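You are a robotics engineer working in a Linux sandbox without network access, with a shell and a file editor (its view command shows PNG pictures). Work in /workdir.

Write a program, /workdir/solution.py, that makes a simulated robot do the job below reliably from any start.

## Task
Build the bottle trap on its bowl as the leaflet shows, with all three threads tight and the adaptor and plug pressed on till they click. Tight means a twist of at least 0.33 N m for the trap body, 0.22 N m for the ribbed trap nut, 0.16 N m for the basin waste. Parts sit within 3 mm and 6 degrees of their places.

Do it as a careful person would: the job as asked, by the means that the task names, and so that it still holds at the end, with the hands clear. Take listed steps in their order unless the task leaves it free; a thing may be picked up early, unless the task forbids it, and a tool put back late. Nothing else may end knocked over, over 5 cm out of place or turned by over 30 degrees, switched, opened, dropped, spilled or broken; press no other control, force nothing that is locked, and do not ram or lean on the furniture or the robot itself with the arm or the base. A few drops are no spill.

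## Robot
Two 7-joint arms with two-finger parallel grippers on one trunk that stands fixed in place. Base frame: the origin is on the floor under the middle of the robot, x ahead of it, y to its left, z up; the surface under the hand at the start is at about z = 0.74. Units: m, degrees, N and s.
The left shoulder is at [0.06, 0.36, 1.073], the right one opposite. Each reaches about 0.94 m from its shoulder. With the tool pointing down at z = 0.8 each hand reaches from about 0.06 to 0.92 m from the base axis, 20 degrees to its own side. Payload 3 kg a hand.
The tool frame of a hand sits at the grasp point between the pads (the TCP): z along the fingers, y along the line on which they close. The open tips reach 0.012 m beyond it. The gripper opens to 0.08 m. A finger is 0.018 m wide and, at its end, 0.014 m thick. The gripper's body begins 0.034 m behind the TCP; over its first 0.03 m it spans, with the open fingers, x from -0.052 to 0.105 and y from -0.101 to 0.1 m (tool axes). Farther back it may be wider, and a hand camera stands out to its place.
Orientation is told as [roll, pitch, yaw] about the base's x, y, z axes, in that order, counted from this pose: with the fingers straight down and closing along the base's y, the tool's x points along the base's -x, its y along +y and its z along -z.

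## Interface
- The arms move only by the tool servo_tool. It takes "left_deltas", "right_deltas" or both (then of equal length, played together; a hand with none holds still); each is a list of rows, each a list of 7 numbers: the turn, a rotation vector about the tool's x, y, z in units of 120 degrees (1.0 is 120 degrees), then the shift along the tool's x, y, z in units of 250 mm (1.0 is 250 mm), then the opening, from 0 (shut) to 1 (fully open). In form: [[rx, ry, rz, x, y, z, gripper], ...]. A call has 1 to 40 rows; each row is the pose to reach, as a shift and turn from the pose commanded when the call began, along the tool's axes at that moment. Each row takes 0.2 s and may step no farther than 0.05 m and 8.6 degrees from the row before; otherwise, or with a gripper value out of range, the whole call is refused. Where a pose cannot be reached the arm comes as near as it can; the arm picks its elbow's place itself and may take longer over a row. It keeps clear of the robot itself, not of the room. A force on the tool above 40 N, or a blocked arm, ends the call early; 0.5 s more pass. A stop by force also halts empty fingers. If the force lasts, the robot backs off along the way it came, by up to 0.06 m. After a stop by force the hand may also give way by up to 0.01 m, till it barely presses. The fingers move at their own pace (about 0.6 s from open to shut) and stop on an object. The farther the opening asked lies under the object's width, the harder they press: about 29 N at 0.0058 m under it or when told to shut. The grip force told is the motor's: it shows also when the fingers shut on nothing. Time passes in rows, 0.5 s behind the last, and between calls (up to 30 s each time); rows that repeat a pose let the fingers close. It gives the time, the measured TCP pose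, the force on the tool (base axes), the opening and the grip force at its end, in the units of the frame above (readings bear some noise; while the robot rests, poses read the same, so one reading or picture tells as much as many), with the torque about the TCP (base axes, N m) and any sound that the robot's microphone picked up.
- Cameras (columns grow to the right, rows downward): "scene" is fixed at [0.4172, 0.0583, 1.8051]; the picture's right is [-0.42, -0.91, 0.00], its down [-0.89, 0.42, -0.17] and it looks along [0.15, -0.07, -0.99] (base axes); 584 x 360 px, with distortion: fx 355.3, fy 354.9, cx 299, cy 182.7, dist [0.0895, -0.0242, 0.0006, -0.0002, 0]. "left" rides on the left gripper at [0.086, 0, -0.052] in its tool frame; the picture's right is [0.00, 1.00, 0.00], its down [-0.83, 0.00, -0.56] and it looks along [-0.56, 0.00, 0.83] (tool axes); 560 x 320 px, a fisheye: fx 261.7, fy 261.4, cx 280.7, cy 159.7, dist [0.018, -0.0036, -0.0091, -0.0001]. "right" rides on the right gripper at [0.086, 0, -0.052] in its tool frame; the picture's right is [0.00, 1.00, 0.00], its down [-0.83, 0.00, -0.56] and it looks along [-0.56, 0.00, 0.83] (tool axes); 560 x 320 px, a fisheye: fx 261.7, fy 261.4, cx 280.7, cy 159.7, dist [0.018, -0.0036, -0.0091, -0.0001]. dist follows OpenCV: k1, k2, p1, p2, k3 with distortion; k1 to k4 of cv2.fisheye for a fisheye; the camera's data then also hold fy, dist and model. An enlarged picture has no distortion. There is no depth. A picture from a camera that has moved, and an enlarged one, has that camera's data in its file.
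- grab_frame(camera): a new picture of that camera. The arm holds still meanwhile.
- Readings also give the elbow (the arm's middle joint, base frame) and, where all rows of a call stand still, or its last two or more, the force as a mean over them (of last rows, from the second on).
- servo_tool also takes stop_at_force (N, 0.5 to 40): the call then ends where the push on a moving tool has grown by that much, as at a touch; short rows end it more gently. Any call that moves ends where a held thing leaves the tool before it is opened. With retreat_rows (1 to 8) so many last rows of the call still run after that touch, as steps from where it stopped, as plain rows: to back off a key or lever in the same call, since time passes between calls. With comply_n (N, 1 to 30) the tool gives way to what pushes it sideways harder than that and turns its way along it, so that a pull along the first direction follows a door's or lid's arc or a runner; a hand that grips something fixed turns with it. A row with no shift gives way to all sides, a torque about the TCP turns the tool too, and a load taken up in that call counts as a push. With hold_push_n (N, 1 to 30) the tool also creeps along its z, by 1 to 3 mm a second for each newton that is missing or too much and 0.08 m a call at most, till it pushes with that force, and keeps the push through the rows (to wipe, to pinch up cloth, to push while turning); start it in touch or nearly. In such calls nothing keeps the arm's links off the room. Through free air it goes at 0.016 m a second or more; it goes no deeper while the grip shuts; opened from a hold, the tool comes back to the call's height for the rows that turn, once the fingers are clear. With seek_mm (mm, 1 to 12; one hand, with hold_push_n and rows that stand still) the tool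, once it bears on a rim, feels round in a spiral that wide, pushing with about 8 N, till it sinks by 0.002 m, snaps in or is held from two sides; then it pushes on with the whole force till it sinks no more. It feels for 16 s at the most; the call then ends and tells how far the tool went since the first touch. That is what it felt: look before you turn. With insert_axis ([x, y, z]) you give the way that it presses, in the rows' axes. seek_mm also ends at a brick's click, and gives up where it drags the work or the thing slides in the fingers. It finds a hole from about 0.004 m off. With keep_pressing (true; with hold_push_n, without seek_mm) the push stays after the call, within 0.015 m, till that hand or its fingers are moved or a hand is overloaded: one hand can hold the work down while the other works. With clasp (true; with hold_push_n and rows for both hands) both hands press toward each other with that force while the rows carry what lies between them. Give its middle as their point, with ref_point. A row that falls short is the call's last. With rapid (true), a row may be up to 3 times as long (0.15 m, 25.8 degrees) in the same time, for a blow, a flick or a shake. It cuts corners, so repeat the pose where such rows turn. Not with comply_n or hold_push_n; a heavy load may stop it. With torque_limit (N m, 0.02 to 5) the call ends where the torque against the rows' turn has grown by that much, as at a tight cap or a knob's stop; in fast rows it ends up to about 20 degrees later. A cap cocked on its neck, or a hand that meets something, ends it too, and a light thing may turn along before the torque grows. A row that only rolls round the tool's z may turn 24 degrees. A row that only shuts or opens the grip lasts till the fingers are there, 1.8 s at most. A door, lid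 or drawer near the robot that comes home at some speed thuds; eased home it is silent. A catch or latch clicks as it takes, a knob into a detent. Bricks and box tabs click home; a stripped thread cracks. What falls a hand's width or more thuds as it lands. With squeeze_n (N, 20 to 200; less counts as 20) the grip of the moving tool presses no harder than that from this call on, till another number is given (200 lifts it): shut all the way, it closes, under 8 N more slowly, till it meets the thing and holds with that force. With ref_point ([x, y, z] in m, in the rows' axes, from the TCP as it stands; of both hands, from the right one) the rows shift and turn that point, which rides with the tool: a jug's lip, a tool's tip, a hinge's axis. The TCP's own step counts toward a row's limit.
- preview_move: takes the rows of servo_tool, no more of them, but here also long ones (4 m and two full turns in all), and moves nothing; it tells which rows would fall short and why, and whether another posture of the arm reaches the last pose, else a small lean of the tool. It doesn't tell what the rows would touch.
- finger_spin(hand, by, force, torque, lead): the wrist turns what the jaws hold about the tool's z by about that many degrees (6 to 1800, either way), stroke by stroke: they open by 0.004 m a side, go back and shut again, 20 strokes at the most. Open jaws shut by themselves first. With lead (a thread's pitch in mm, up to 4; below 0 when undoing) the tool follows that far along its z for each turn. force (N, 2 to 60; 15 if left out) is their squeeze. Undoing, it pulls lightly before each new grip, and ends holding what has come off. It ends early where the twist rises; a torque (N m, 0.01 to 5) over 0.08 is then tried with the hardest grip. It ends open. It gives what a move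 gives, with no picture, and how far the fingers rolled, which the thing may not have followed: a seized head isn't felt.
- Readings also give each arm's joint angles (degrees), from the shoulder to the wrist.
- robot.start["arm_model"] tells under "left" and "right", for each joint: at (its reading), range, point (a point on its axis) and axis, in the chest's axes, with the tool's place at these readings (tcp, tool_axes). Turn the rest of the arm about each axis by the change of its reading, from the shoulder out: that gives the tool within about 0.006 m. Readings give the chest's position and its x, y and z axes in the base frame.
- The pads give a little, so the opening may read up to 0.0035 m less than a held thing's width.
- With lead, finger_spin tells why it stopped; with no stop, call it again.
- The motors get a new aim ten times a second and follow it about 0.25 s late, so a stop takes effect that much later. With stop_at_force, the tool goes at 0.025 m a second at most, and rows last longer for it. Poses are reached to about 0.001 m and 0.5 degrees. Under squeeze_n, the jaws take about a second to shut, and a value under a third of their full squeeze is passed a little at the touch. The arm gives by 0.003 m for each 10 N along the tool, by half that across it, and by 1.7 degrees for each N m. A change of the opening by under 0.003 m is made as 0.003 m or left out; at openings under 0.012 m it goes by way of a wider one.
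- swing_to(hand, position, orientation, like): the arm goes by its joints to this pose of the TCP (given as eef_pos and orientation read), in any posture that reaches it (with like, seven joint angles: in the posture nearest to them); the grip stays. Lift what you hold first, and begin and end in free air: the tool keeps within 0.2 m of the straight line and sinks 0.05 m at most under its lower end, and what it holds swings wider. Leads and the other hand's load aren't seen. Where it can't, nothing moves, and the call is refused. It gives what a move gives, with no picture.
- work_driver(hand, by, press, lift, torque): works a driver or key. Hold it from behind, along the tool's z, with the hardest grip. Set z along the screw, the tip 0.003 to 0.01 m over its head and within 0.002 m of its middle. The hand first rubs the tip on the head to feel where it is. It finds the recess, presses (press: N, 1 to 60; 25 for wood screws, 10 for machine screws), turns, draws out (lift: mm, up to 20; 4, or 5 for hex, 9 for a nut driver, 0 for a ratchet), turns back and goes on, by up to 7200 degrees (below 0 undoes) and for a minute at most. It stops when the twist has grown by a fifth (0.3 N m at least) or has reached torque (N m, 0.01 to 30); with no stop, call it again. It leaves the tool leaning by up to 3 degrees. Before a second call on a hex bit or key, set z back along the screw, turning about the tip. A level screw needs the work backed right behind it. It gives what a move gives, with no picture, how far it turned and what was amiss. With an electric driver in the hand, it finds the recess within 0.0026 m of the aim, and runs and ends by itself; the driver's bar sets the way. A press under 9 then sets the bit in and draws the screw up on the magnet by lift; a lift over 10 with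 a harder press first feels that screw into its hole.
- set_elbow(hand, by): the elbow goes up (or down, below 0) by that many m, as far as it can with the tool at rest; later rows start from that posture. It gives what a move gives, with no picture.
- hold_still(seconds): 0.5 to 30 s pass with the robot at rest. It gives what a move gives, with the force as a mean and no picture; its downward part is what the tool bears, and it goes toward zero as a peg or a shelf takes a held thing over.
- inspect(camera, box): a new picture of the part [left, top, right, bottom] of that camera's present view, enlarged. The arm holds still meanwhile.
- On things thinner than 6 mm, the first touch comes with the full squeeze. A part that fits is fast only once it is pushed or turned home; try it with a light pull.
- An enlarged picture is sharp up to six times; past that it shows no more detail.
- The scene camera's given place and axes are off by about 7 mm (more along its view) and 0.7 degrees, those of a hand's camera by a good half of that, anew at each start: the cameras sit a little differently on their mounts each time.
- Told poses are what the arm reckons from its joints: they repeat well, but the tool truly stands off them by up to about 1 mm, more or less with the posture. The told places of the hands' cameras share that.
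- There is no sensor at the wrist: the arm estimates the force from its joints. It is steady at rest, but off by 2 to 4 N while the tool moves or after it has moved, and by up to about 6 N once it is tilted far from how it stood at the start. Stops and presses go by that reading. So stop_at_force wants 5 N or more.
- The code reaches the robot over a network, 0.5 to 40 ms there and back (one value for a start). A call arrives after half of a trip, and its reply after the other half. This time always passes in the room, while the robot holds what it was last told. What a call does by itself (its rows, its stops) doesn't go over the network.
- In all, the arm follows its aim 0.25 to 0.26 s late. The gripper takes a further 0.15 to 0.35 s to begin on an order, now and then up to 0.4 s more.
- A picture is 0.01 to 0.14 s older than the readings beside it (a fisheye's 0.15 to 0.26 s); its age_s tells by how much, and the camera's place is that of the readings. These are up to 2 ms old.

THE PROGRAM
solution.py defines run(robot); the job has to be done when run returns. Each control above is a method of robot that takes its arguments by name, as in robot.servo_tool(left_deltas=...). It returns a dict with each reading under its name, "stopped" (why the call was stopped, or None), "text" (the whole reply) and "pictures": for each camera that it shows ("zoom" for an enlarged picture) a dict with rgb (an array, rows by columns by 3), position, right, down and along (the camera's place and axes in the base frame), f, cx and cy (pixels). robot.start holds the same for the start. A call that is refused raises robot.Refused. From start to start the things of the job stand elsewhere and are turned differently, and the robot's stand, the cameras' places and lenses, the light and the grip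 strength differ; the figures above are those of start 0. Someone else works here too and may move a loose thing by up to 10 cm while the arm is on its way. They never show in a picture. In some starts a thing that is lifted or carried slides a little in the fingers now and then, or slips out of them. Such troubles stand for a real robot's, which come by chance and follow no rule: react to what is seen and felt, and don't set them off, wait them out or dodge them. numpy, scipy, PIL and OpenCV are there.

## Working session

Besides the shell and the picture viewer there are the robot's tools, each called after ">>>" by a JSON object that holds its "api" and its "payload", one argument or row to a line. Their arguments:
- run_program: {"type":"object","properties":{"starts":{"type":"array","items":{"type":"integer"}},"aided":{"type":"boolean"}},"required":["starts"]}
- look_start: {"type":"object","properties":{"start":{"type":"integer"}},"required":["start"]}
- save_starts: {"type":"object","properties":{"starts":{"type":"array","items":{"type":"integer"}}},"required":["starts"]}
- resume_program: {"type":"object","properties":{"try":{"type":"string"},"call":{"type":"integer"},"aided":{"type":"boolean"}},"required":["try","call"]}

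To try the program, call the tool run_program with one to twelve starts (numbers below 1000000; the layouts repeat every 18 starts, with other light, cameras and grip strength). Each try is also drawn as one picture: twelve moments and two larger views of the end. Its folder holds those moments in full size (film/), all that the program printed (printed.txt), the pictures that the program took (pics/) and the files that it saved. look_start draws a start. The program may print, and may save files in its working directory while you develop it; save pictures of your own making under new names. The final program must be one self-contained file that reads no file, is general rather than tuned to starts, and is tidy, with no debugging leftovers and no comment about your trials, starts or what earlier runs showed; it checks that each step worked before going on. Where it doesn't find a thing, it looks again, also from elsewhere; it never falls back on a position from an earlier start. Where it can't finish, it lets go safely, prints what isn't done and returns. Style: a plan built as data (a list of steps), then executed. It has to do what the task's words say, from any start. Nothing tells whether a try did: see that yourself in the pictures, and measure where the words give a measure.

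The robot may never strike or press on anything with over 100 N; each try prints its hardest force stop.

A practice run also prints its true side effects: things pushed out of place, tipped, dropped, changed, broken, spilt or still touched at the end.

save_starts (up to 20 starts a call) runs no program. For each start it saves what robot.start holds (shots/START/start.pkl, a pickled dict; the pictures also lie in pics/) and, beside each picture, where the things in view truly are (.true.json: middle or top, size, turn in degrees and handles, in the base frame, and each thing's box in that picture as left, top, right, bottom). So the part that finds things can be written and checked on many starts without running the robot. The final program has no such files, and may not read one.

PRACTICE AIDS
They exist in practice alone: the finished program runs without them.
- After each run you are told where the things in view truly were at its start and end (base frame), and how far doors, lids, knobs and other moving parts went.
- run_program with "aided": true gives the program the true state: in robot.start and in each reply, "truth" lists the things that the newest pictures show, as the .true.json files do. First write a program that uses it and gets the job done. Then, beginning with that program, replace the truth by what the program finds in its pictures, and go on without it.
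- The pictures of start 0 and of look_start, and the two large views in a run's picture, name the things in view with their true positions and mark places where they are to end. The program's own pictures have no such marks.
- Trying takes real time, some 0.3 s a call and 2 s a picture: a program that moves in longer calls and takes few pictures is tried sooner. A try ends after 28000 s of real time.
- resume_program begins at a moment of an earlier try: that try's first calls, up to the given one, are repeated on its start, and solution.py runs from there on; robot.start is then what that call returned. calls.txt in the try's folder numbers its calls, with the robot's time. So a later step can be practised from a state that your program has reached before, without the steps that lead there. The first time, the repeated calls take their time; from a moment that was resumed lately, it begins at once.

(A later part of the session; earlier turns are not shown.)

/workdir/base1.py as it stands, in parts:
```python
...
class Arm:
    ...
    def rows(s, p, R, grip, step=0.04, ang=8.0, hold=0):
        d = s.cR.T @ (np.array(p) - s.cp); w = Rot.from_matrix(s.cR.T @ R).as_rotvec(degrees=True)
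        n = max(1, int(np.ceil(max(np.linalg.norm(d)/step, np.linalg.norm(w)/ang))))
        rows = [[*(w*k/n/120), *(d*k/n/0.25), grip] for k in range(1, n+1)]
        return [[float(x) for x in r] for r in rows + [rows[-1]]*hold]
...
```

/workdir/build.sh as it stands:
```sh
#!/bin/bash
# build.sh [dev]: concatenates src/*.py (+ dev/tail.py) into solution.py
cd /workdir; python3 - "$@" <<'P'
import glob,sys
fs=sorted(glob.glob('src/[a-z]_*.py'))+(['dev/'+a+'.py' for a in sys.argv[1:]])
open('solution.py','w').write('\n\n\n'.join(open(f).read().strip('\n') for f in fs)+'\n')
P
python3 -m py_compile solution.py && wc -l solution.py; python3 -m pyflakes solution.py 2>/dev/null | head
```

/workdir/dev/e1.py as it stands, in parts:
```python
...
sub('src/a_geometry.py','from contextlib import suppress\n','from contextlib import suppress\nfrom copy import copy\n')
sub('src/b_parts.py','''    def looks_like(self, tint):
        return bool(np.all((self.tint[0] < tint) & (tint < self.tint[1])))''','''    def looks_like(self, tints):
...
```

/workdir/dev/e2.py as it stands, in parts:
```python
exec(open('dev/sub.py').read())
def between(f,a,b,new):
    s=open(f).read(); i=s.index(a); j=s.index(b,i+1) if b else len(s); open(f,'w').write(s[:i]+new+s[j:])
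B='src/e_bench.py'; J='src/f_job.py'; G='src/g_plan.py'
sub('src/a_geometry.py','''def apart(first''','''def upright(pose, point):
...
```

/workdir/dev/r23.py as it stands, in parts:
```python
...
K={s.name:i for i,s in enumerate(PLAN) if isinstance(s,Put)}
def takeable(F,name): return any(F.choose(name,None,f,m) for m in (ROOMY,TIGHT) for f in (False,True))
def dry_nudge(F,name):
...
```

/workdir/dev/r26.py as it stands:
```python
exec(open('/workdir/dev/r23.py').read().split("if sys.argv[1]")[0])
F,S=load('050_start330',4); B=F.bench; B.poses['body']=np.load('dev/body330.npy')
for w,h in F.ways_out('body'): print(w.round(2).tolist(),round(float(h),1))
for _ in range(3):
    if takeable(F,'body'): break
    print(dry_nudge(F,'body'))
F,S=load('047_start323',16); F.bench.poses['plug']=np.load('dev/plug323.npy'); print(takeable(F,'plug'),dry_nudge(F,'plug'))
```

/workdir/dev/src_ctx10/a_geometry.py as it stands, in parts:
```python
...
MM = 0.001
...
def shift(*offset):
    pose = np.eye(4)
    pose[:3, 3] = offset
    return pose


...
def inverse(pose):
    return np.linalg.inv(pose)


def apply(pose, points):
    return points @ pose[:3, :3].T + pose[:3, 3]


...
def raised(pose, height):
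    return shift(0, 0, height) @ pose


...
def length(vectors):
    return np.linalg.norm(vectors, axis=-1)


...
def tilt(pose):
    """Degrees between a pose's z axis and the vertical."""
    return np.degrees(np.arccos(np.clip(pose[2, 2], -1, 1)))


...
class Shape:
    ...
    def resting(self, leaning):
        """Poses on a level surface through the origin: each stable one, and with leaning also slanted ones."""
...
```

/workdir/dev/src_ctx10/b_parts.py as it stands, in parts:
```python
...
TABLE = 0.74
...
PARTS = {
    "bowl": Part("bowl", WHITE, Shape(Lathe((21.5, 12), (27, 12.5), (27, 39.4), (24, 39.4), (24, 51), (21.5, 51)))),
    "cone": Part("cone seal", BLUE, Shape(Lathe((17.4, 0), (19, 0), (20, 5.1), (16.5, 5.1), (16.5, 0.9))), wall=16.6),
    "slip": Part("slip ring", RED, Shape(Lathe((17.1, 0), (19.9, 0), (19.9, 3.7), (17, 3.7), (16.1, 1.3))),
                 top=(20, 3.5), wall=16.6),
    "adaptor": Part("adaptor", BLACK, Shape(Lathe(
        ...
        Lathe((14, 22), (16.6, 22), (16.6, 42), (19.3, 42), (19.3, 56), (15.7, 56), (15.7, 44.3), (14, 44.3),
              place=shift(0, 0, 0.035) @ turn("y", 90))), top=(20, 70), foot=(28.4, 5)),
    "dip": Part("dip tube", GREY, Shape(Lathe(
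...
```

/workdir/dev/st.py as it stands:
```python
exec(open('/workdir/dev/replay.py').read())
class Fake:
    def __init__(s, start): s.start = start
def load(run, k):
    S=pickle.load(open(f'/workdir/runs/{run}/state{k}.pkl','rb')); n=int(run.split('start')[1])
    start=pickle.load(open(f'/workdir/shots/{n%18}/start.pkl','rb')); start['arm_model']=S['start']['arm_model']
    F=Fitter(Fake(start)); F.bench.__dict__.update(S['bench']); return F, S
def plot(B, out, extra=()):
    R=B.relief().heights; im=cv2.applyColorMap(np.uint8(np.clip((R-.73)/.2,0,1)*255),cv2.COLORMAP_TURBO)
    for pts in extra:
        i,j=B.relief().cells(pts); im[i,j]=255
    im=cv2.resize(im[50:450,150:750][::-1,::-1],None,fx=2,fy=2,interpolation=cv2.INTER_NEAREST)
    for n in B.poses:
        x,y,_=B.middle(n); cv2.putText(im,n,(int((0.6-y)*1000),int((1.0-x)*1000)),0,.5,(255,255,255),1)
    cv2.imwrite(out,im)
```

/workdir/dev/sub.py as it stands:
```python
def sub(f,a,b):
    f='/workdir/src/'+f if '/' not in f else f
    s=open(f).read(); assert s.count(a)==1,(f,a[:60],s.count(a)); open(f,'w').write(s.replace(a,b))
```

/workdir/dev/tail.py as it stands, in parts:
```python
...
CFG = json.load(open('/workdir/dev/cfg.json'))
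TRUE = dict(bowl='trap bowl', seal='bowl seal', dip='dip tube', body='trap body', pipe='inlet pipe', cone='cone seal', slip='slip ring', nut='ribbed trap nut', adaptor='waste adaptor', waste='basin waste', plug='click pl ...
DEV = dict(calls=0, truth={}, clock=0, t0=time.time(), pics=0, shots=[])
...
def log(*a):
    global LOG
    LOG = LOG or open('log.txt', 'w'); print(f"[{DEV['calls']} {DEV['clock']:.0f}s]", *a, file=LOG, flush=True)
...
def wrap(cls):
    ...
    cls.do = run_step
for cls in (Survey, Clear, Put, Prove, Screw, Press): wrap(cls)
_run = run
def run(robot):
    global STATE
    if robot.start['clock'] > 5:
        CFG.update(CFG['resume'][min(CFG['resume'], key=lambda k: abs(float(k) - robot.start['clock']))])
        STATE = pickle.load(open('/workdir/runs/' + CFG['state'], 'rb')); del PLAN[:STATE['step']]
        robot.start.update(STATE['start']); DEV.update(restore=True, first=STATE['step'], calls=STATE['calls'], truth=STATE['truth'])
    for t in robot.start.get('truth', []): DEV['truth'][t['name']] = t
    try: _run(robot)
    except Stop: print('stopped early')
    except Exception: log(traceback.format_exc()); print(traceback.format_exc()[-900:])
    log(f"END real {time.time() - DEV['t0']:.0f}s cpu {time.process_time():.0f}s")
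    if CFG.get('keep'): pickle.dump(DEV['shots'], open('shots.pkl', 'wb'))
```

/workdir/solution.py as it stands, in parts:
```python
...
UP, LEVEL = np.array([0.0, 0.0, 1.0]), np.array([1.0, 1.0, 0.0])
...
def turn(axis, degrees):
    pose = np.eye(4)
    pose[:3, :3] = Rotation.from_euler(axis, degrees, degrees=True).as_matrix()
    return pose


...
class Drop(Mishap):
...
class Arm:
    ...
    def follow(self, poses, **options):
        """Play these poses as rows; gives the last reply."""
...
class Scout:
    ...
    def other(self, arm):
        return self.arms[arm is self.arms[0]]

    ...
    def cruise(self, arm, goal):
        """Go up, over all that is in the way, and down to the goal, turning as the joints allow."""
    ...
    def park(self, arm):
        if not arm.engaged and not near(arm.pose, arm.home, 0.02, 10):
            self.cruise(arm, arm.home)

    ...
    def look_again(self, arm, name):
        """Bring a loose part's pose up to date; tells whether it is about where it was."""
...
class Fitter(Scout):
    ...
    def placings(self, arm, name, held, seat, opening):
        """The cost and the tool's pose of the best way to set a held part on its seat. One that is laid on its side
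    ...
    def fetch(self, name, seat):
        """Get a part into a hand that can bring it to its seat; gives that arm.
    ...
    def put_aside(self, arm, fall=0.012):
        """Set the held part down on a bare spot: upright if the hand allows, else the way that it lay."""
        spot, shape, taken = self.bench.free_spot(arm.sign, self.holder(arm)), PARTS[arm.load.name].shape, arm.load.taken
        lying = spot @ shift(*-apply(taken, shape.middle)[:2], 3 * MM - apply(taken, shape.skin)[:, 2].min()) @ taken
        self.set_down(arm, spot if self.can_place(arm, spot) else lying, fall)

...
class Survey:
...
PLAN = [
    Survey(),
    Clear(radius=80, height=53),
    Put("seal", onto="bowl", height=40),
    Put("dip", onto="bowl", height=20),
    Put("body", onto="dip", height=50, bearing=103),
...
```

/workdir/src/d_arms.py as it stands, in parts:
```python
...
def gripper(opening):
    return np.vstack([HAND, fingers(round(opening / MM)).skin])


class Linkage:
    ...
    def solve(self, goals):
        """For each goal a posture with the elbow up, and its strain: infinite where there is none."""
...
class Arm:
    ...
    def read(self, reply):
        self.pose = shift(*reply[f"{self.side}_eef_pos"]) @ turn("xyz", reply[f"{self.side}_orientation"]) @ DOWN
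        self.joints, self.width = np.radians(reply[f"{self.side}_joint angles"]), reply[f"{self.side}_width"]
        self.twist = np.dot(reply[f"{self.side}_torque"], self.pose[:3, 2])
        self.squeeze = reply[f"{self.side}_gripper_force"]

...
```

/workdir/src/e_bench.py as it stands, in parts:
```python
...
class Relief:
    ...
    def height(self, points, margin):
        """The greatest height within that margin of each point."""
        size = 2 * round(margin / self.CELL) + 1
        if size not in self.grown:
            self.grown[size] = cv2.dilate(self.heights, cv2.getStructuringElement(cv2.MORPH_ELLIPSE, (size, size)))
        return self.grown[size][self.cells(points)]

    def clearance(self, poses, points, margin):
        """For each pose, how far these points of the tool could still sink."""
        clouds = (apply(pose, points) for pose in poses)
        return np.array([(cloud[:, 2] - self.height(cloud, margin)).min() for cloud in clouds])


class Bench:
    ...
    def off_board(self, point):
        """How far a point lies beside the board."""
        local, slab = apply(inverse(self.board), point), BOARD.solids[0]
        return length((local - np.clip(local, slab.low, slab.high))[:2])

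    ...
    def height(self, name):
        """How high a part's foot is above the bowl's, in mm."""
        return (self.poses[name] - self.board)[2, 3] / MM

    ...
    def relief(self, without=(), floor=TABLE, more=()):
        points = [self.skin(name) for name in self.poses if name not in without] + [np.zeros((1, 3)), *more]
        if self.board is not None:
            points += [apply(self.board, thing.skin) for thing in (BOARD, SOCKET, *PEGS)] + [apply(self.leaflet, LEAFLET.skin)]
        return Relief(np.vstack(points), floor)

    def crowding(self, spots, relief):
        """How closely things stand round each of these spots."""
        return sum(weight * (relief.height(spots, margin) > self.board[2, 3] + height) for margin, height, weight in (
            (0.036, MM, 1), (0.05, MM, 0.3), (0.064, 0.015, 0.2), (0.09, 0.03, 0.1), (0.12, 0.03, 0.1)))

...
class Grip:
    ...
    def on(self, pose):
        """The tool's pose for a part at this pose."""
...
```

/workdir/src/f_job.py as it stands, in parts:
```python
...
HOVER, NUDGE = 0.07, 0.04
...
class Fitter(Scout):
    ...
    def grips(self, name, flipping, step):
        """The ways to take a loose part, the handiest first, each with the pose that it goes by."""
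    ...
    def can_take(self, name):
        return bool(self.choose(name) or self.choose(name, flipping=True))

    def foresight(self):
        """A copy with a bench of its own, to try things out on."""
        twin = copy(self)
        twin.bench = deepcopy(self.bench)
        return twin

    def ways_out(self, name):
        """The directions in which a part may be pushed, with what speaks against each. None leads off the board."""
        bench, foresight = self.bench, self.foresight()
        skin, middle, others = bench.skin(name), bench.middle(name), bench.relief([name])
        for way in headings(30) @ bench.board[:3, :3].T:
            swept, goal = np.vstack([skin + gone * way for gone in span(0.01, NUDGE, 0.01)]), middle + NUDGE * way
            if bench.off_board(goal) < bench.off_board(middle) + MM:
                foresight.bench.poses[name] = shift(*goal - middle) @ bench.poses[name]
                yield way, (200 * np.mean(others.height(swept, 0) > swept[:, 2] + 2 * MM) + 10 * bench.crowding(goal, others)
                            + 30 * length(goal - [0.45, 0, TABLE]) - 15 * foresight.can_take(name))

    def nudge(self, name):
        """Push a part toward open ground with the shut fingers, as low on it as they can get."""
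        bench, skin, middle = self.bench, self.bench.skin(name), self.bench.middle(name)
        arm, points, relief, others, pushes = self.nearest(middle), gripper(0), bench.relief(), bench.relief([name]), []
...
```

```bash
cd /workdir && cat > dev/r27.py <<'EOF'
exec(open('/workdir/dev/st.py').read())
F,S=load('050_start330',4); B=F.bench; P0=np.load('dev/body330.npy')
arm=F.arms[1]
for d in (0,-.04,-.08):
    B.poses['body']=shift(0,d,0)@P0
    print('shift',d)
    for flip in (False,True):
        for g,p in F.grips('body',flip,15):
            T=g.on(p); pts=gripper(g.opening)
            a=B.relief().clearance([T],pts,2*MM)[0]; o=B.relief(['body']).clearance([T],pts,6*MM)[0]
            st=arm.linkage.solve(np.array([T,raised(T,HOVER)]))[1]
            if 180-tilt(T)<50: print(flip,g.lean,g.across.round(2)[:2],f'tilt {180-tilt(T):.0f} own {a*1e3:.0f} others {o*1e3:.0f}',st)
EOF
python3 dev/r27.py | head -70
```

```text
shift 0
False -45 [-0.5 -0.9] tilt 46 own -110 others -116 [0.5 0.5]
False 45 [0.5 0.9] tilt 46 own -110 others -116 [4.1 3.3]
False -60 [-0.5 -0.9] tilt 31 own -125 others -132 [0.6 0.4]
False 60 [0.5 0.9] tilt 31 own -125 others -132 [1.4 0.8]
False -75 [-0.5 -0.9] tilt 16 own -139 others -147 [0.1 0.1]
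False 75 [0.5 0.9] tilt 16 own -139 others -147 [0.1 0.1]
False -90 [-0.5 -0.9] tilt 1 own -159 others -167 [0. 0.]
False 90 [0.5 0.9] tilt 1 own -159 others -167 [0. 0.]
True 135 [0.5 0.9] tilt 44 own -2 others 19 [inf inf]
True 225 [-0.5 -0.9] tilt 44 own -12 others -12 [inf inf]
True 120 [0.5 0.9] tilt 29 own -3 others 19 [inf inf]
True 240 [-0.5 -0.9] tilt 29 own -3 others 19 [inf inf]
True 255 [-0.5 -0.9] tilt 14 own -4 others 19 [inf inf]
True 105 [0.5 0.9] tilt 14 own -4 others 19 [inf inf]
True 270 [-0.5 -0.9] tilt 1 own -89 others -107 [1.6 1.1]
True 90 [0.5 0.9] tilt 1 own -89 others -107 [1.6 1.1]
shift -0.04
False -45 [-0.5 -0.9] tilt 46 own -97 others -102 [0.5 0.5]
False 45 [0.5 0.9] tilt 46 own -97 others -102 [4.5 3.6]
False -60 [-0.5 -0.9] tilt 31 own -90 others -98 [0.8 0.6]
False 60 [0.5 0.9] tilt 31 own -90 others -98 [1.6 0.9]
False -75 [-0.5 -0.9] tilt 16 own -84 others -92 [0.1 0.1]
False 75 [0.5 0.9] tilt 16 own -84 others -92 [0.1 0.1]
False -90 [-0.5 -0.9] tilt 1 own 3 others -4 [0. 0.]
False 90 [0.5 0.9] tilt 1 own 3 others -4 [0. 0.]
True 135 [0.5 0.9] tilt 44 own -2 others 19 [inf inf]
True 225 [-0.5 -0.9] tilt 44 own -12 others -12 [inf inf]
True 120 [0.5 0.9] tilt 29 own -3 others 19 [inf inf]
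True 240 [-0.5 -0.9] tilt 29 own -3 others 19 [inf inf]
True 255 [-0.5 -0.9] tilt 14 own -4 others 19 [inf inf]
True 105 [0.5 0.9] tilt 14 own -4 others 19 [inf inf]
True 270 [-0.5 -0.9] tilt 1 own -4 others 20 [1.5 1.1]
True 90 [0.5 0.9] tilt 1 own -4 others 20 [1.6 1.1]
shift -0.08
False -45 [-0.5 -0.9] tilt 46 own 16 others 16 [0.6 0.7]
False 45 [0.5 0.9] tilt 46 own -31 others -31 [4.9 4. ]
False -60 [-0.5 -0.9] tilt 31 own 17 others 17 [1.  0.8]
False 60 [0.5 0.9] tilt 31 own 1 others 1 [1.7 1. ]
False -75 [-0.5 -0.9] tilt 16 own 18 others 18 [0.2 0.1]
False 75 [0.5 0.9] tilt 16 own 18 others 18 [0.2 0.1]
False -90 [-0.5 -0.9] tilt 1 own 10 others 19 [0. 0.]
False 90 [0.5 0.9] tilt 1 own 10 others 19 [0. 0.]
True 135 [0.5 0.9] tilt 44 own -2 others 19 [inf inf]
True 225 [-0.5 -0.9] tilt 44 own -12 others -12 [inf inf]
True 120 [0.5 0.9] tilt 29 own -3 others 19 [inf inf]
True 240 [-0.5 -0.9] tilt 29 own -3 others 19 [inf inf]
True 255 [-0.5 -0.9] tilt 14 own -4 others 19 [inf inf]
True 105 [0.5 0.9] tilt 14 own -4 others 19 [inf inf]
True 270 [-0.5 -0.9] tilt 1 own -4 others 20 [1.6 1.1]
True 90 [0.5 0.9] tilt 1 own -4 others 20 [1.6 1.1]
```

```bash
cd /workdir && cat > /tmp/e.py <<'EOF'
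exec(open('dev/sub.py').read())
sub('f_job.py','''            if bench.off_board(goal) < bench.off_board(middle) + MM:
                foresight.bench.poses[name] = shift(*goal - middle) @ bench.poses[name]
                yield way, (200 * np.mean(others.height(swept, 0) > swept[:, 2] + 2 * MM) + 10 * bench.crowding(goal, others)
                            + 30 * length(goal - [0.45, 0, TABLE]) - 15 * foresight.can_take(name))
''','''            if bench.off_board(goal) < bench.off_board(middle) + MM:
                hindrance = (200 * np.mean(others.height(swept, 0) > swept[:, 2] + 2 * MM) + 10 * bench.crowding(goal, others)
                             + 30 * length(goal - [0.45, 0, TABLE]))
                for pushes in (1, 2):
                    foresight.bench.poses[name] = shift(*pushes * NUDGE * way) @ bench.poses[name]
                    hindrance -= 10 * foresight.can_take(name)
                yield way, hindrance
''')
sub('b_parts.py','foot=(28.4, 5)','foot=(28.4, 1)')
EOF
python3 /tmp/e.py; python3 dev/r26.py; python3 dev/r27.py | grep -v False | head -30
```

```text
[-0.0, 1.0, -0.0] 20.4
[-0.5, 0.87, -0.0] 20.0
[-0.87, 0.5, -0.0] 17.0
[-1.0, -0.0, -0.0] -4.7
[-0.87, -0.5, -0.0] -5.2
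[-0.5, -0.87, 0.0] -4.6
[0.0, -1.0, 0.0] -5.1
lean 30 tip 773 way -90 3s -> True
False lean 0 tip 754 way -30 8s -> True
shift 0
True 135 [0.5 0.9] tilt 44 own 19 others 19 [inf inf]
True 225 [-0.5 -0.9] tilt 44 own -12 others -12 [inf inf]
True 120 [0.5 0.9] tilt 29 own 16 others 19 [inf inf]
True 240 [-0.5 -0.9] tilt 29 own 16 others 19 [inf inf]
True 255 [-0.5 -0.9] tilt 14 own 10 others 19 [inf inf]
True 105 [0.5 0.9] tilt 14 own 10 others 19 [inf inf]
True 270 [-0.5 -0.9] tilt 1 own -86 others -96 [1.7 1.2]
True 90 [0.5 0.9] tilt 1 own -86 others -96 [1.7 1.2]
shift -0.04
True 135 [0.5 0.9] tilt 44 own 19 others 19 [inf inf]
True 225 [-0.5 -0.9] tilt 44 own -12 others -12 [inf inf]
True 120 [0.5 0.9] tilt 29 own 16 others 19 [inf inf]
True 240 [-0.5 -0.9] tilt 29 own 16 others 19 [inf inf]
True 255 [-0.5 -0.9] tilt 14 own 10 others 19 [inf inf]
True 105 [0.5 0.9] tilt 14 own 10 others 19 [inf inf]
True 270 [-0.5 -0.9] tilt 1 own 10 others 21 [1.7 1.2]
True 90 [0.5 0.9] tilt 1 own 10 others 21 [1.7 1.2]
shift -0.08
True 135 [0.5 0.9] tilt 44 own 19 others 19 [inf inf]
True 225 [-0.5 -0.9] tilt 44 own -12 others -12 [inf inf]
True 120 [0.5 0.9] tilt 29 own 16 others 19 [inf inf]
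True 240 [-0.5 -0.9] tilt 29 own 16 others 19 [inf inf]
True 255 [-0.5 -0.9] tilt 14 own 10 others 19 [inf inf]
True 105 [0.5 0.9] tilt 14 own 10 others 19 [inf inf]
True 270 [-0.5 -0.9] tilt 1 own 10 others 21 [1.7 1.2]
True 90 [0.5 0.9] tilt 1 own 10 others 21 [1.7 1.2]
```

```bash
cd /workdir && cat > dev/r28.py <<'EOF'
exec(open('/workdir/dev/r23.py').read().split("if sys.argv[1]")[0])
rng=np.random.default_rng(int(sys.argv[1]))
for name in sys.argv[2:]:
    sh=PARTS[name].shape; kinds={}
    for p in sh.resting([]): kinds.setdefault(round(tilt(p)),[]).append(p)
    for t,st in kinds.items():
        if PARTS[name].wall and t>5: continue
        out=[]
        for r in ('324','325','326','327','329','331','332','333','335')*(2 if 20<t<160 else 1):
            F,S=load('050_start'+r,K[name]); B=F.bench; del B.poses[name]; R=B.relief()
            while True:
                p=apply(B.board,np.array([rng.uniform(-.22,.25),rng.uniform(-.48,.48),0])); p[2]=TABLE if B.off_board(p) else .752
                pose=shift(*p)@st[rng.integers(len(st))]; sk=apply(pose,sh.skin)
                if (R.height(sk,0)<sk[:,2]+.001).all(): break
            B.poses[name]=pose; log=[]
            for _ in range(4):
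                if takeable(F,name): break
                log.append(dry_nudge(F,name))
                if log[-1]=='NOPUSH': break
            out.append('.' if not log else f"[{(apply(inverse(B.board),p)[:2]*1e3).round()} x{p[0]*1e3:.0f} {len(log)} {log[-1].split()[-1]}]")
        print(name,t,' '.join(out),flush=True)
EOF
(timeout 560 python3 dev/r28.py 1 body pipe dip seal cone > /tmp/a.txt &  timeout 560 python3 dev/r28.py 2 nut adaptor waste plug slip > /tmp/b.txt; wait); cat /tmp/a.txt /tmp/b.txt
```

```text
body 0 . . . . . . [[ 211. -442.] x942 1 NOPUSH] . .
body 180 . . . . . . . . .
body 91 . . . . . [[ 93. -42.] x825 1 True] . . . . . . . . . [[ 205. -464.] x936 1 NOPUSH] . .
pipe 0 . . . . . . . . .
pipe 180 . . . . . . . . .
pipe 90 . . . . . . . . . . . . . . . [[  77. -114.] x810 1 True] . .
dip 0 . . . . . [[163. -32.] x895 1 NOPUSH] . . .
dip 180 . . . . . . . . .
dip 72 . . . . . . [[ 215. -478.] x946 1 NOPUSH] . . . [[ -95. -461.] x540 1 True] . . . . . . .
dip 118 . . . . . . . . . . . . . . . . . .
seal 0 [[219.  86.] x902 1 NOPUSH] . . . . . . . .
cone 0 . . . . . . . [[ 230. -132.] x811 1 NOPUSH] .
nut 0 . . . . . . . . .
nut 180 . . . . . [[110. -42.] x843 1 NOPUSH] [[202. 322.] x936 1 NOPUSH] . .
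nut 90 . . . . [[216. 273.] x900 2 True] [[ -81. -471.] x652 3 True] [[ 169. -374.] x900 4 True] . . . . . . . . . . .
adaptor 0 . . . . . . . . .
adaptor 180 . . . . . . . . .
adaptor 81 [[98. -7.] x781 1 NOPUSH] . . . [[  9. 376.] x694 1 True] . . [[ 95. 224.] x678 1 True] [[ -95. -469.] x589 3 True] . . . . . . . . .
waste 0 . . . . . . . . .
waste 180 . . . . . . . . .
waste 79 . . [[ 77. -12.] x660 1 True] . . . . . . [[-169.  355.] x513 1 True] . . . . . [[ 201. -284.] x933 1 NOPUSH] . .
plug 0 . . . . . . . . .
plug 180 . . . . . . . . .
plug 50 . . . . . [[174. 157.] x907 2 NOPUSH] . . . . . [[ 3. 68.] x585 1 True] . [[ 224. -437.] x905 1 True] . . . [[ 237. -388.] x921 2 NOPUSH]
slip 0 . . . . . . . . .
```

```bash
cd /workdir && python3 - <<'EOF'
p='dev/tail.py'; s=open(p).read()
s=s.replace('''for cls in (Survey, Clear, Put, Prove, Screw, Press): wrap(cls)
''','''PUTS = {s.name: s for s in PLAN if isinstance(s, Put)}
@dataclass(frozen=True)
class Toss:
    part: str
    turn: int
    name = None
    def __str__(self): return f"toss {self.part} {self.turn}"
    def do(self, fitter):
        bench, step, name = fitter.bench, PUTS[self.part], self.part
        seat = bench.seat('bowl', step.height) @ turn('z', step.bearing)
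        if name in DEV.setdefault('gone', set()): return
        if self not in DEV.setdefault('tossed', set()) and fitter.setbacks < 3:
            arm = fitter.fetch(name, seat); rows = []
            goal = raised(fitter.placings(arm, name, arm.load.pose, seat, arm.load.opening)[1], 0.06)
            fitter.park(fitter.other(arm)); arm.glide = lambda r: rows.extend(r) or True
            try: fitter.cruise(arm, goal)
            finally: del arm.glide
            far = [k for k, r in enumerate(rows) if k > 1 and length(((r @ arm.load.pose) - bench.board)[:2, 3]) > 0.075] or [2]
            k = DEV['rng'].choice(far); load = arm.load
            if k > 2: arm.follow(rows[:k - 2])
            arm.opening, arm.load = min(0.08, arm.width + 0.025), None
            arm.follow(rows[k - 2:k + 2]); DEV['tossed'].add(self); DEV['since'] = DEV['calls']
            log('TOSSED', name, (rows[k] @ load.pose)[:3, 3] * 1e3)
            raise Drop(name, arm.pose @ load.pose)
        if fitter.setbacks > 3 or (fitter.setbacks > 2 and name not in bench.poses and DEV['calls'] - DEV.get('since', 0) > 90):
            DEV['gone'].add(name); log('GAVE UP', name, DEV['truth'].get(TRUE[name])); return
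        arm = fitter.fetch(name, seat); fitter.put_aside(arm); fitter.look_again(arm, name)
        log('RECOVERED', name, 'tries', fitter.setbacks, 'calls', DEV['calls'] - DEV.get('since', 0))
for cls in (Survey, Clear, Put, Prove, Screw, Press, Toss): wrap(cls)
''')
s=s.replace('''    global STATE
''','''    global STATE, print
    if CFG.get('drops'):
        seed = int(abs(robot.start['arm_model']['left']['at'][0]) * 1e4 + robot.start['pictures']['scene']['position'][0] * 1e5)
        DEV['rng'] = np.random.default_rng(seed); names = list(np.random.default_rng(seed + 1).permutation(CFG['drops']))
        PLAN[:] = [Survey()] + [Toss(str(n), k) for k, n in enumerate(names)]; print = lambda *a: None
''')
open(p,'w').write(s)
EOF
echo '{"mishaps":99,"keep":1,"resume":{},"drops":["seal","dip","body","pipe","cone","slip","nut","adaptor","waste","plug"]}' > dev/cfg.json; ./build.sh tail; python3 -c "import ast;ast.parse(open('solution.py').read())"
```

```text
1951 solution.py
```

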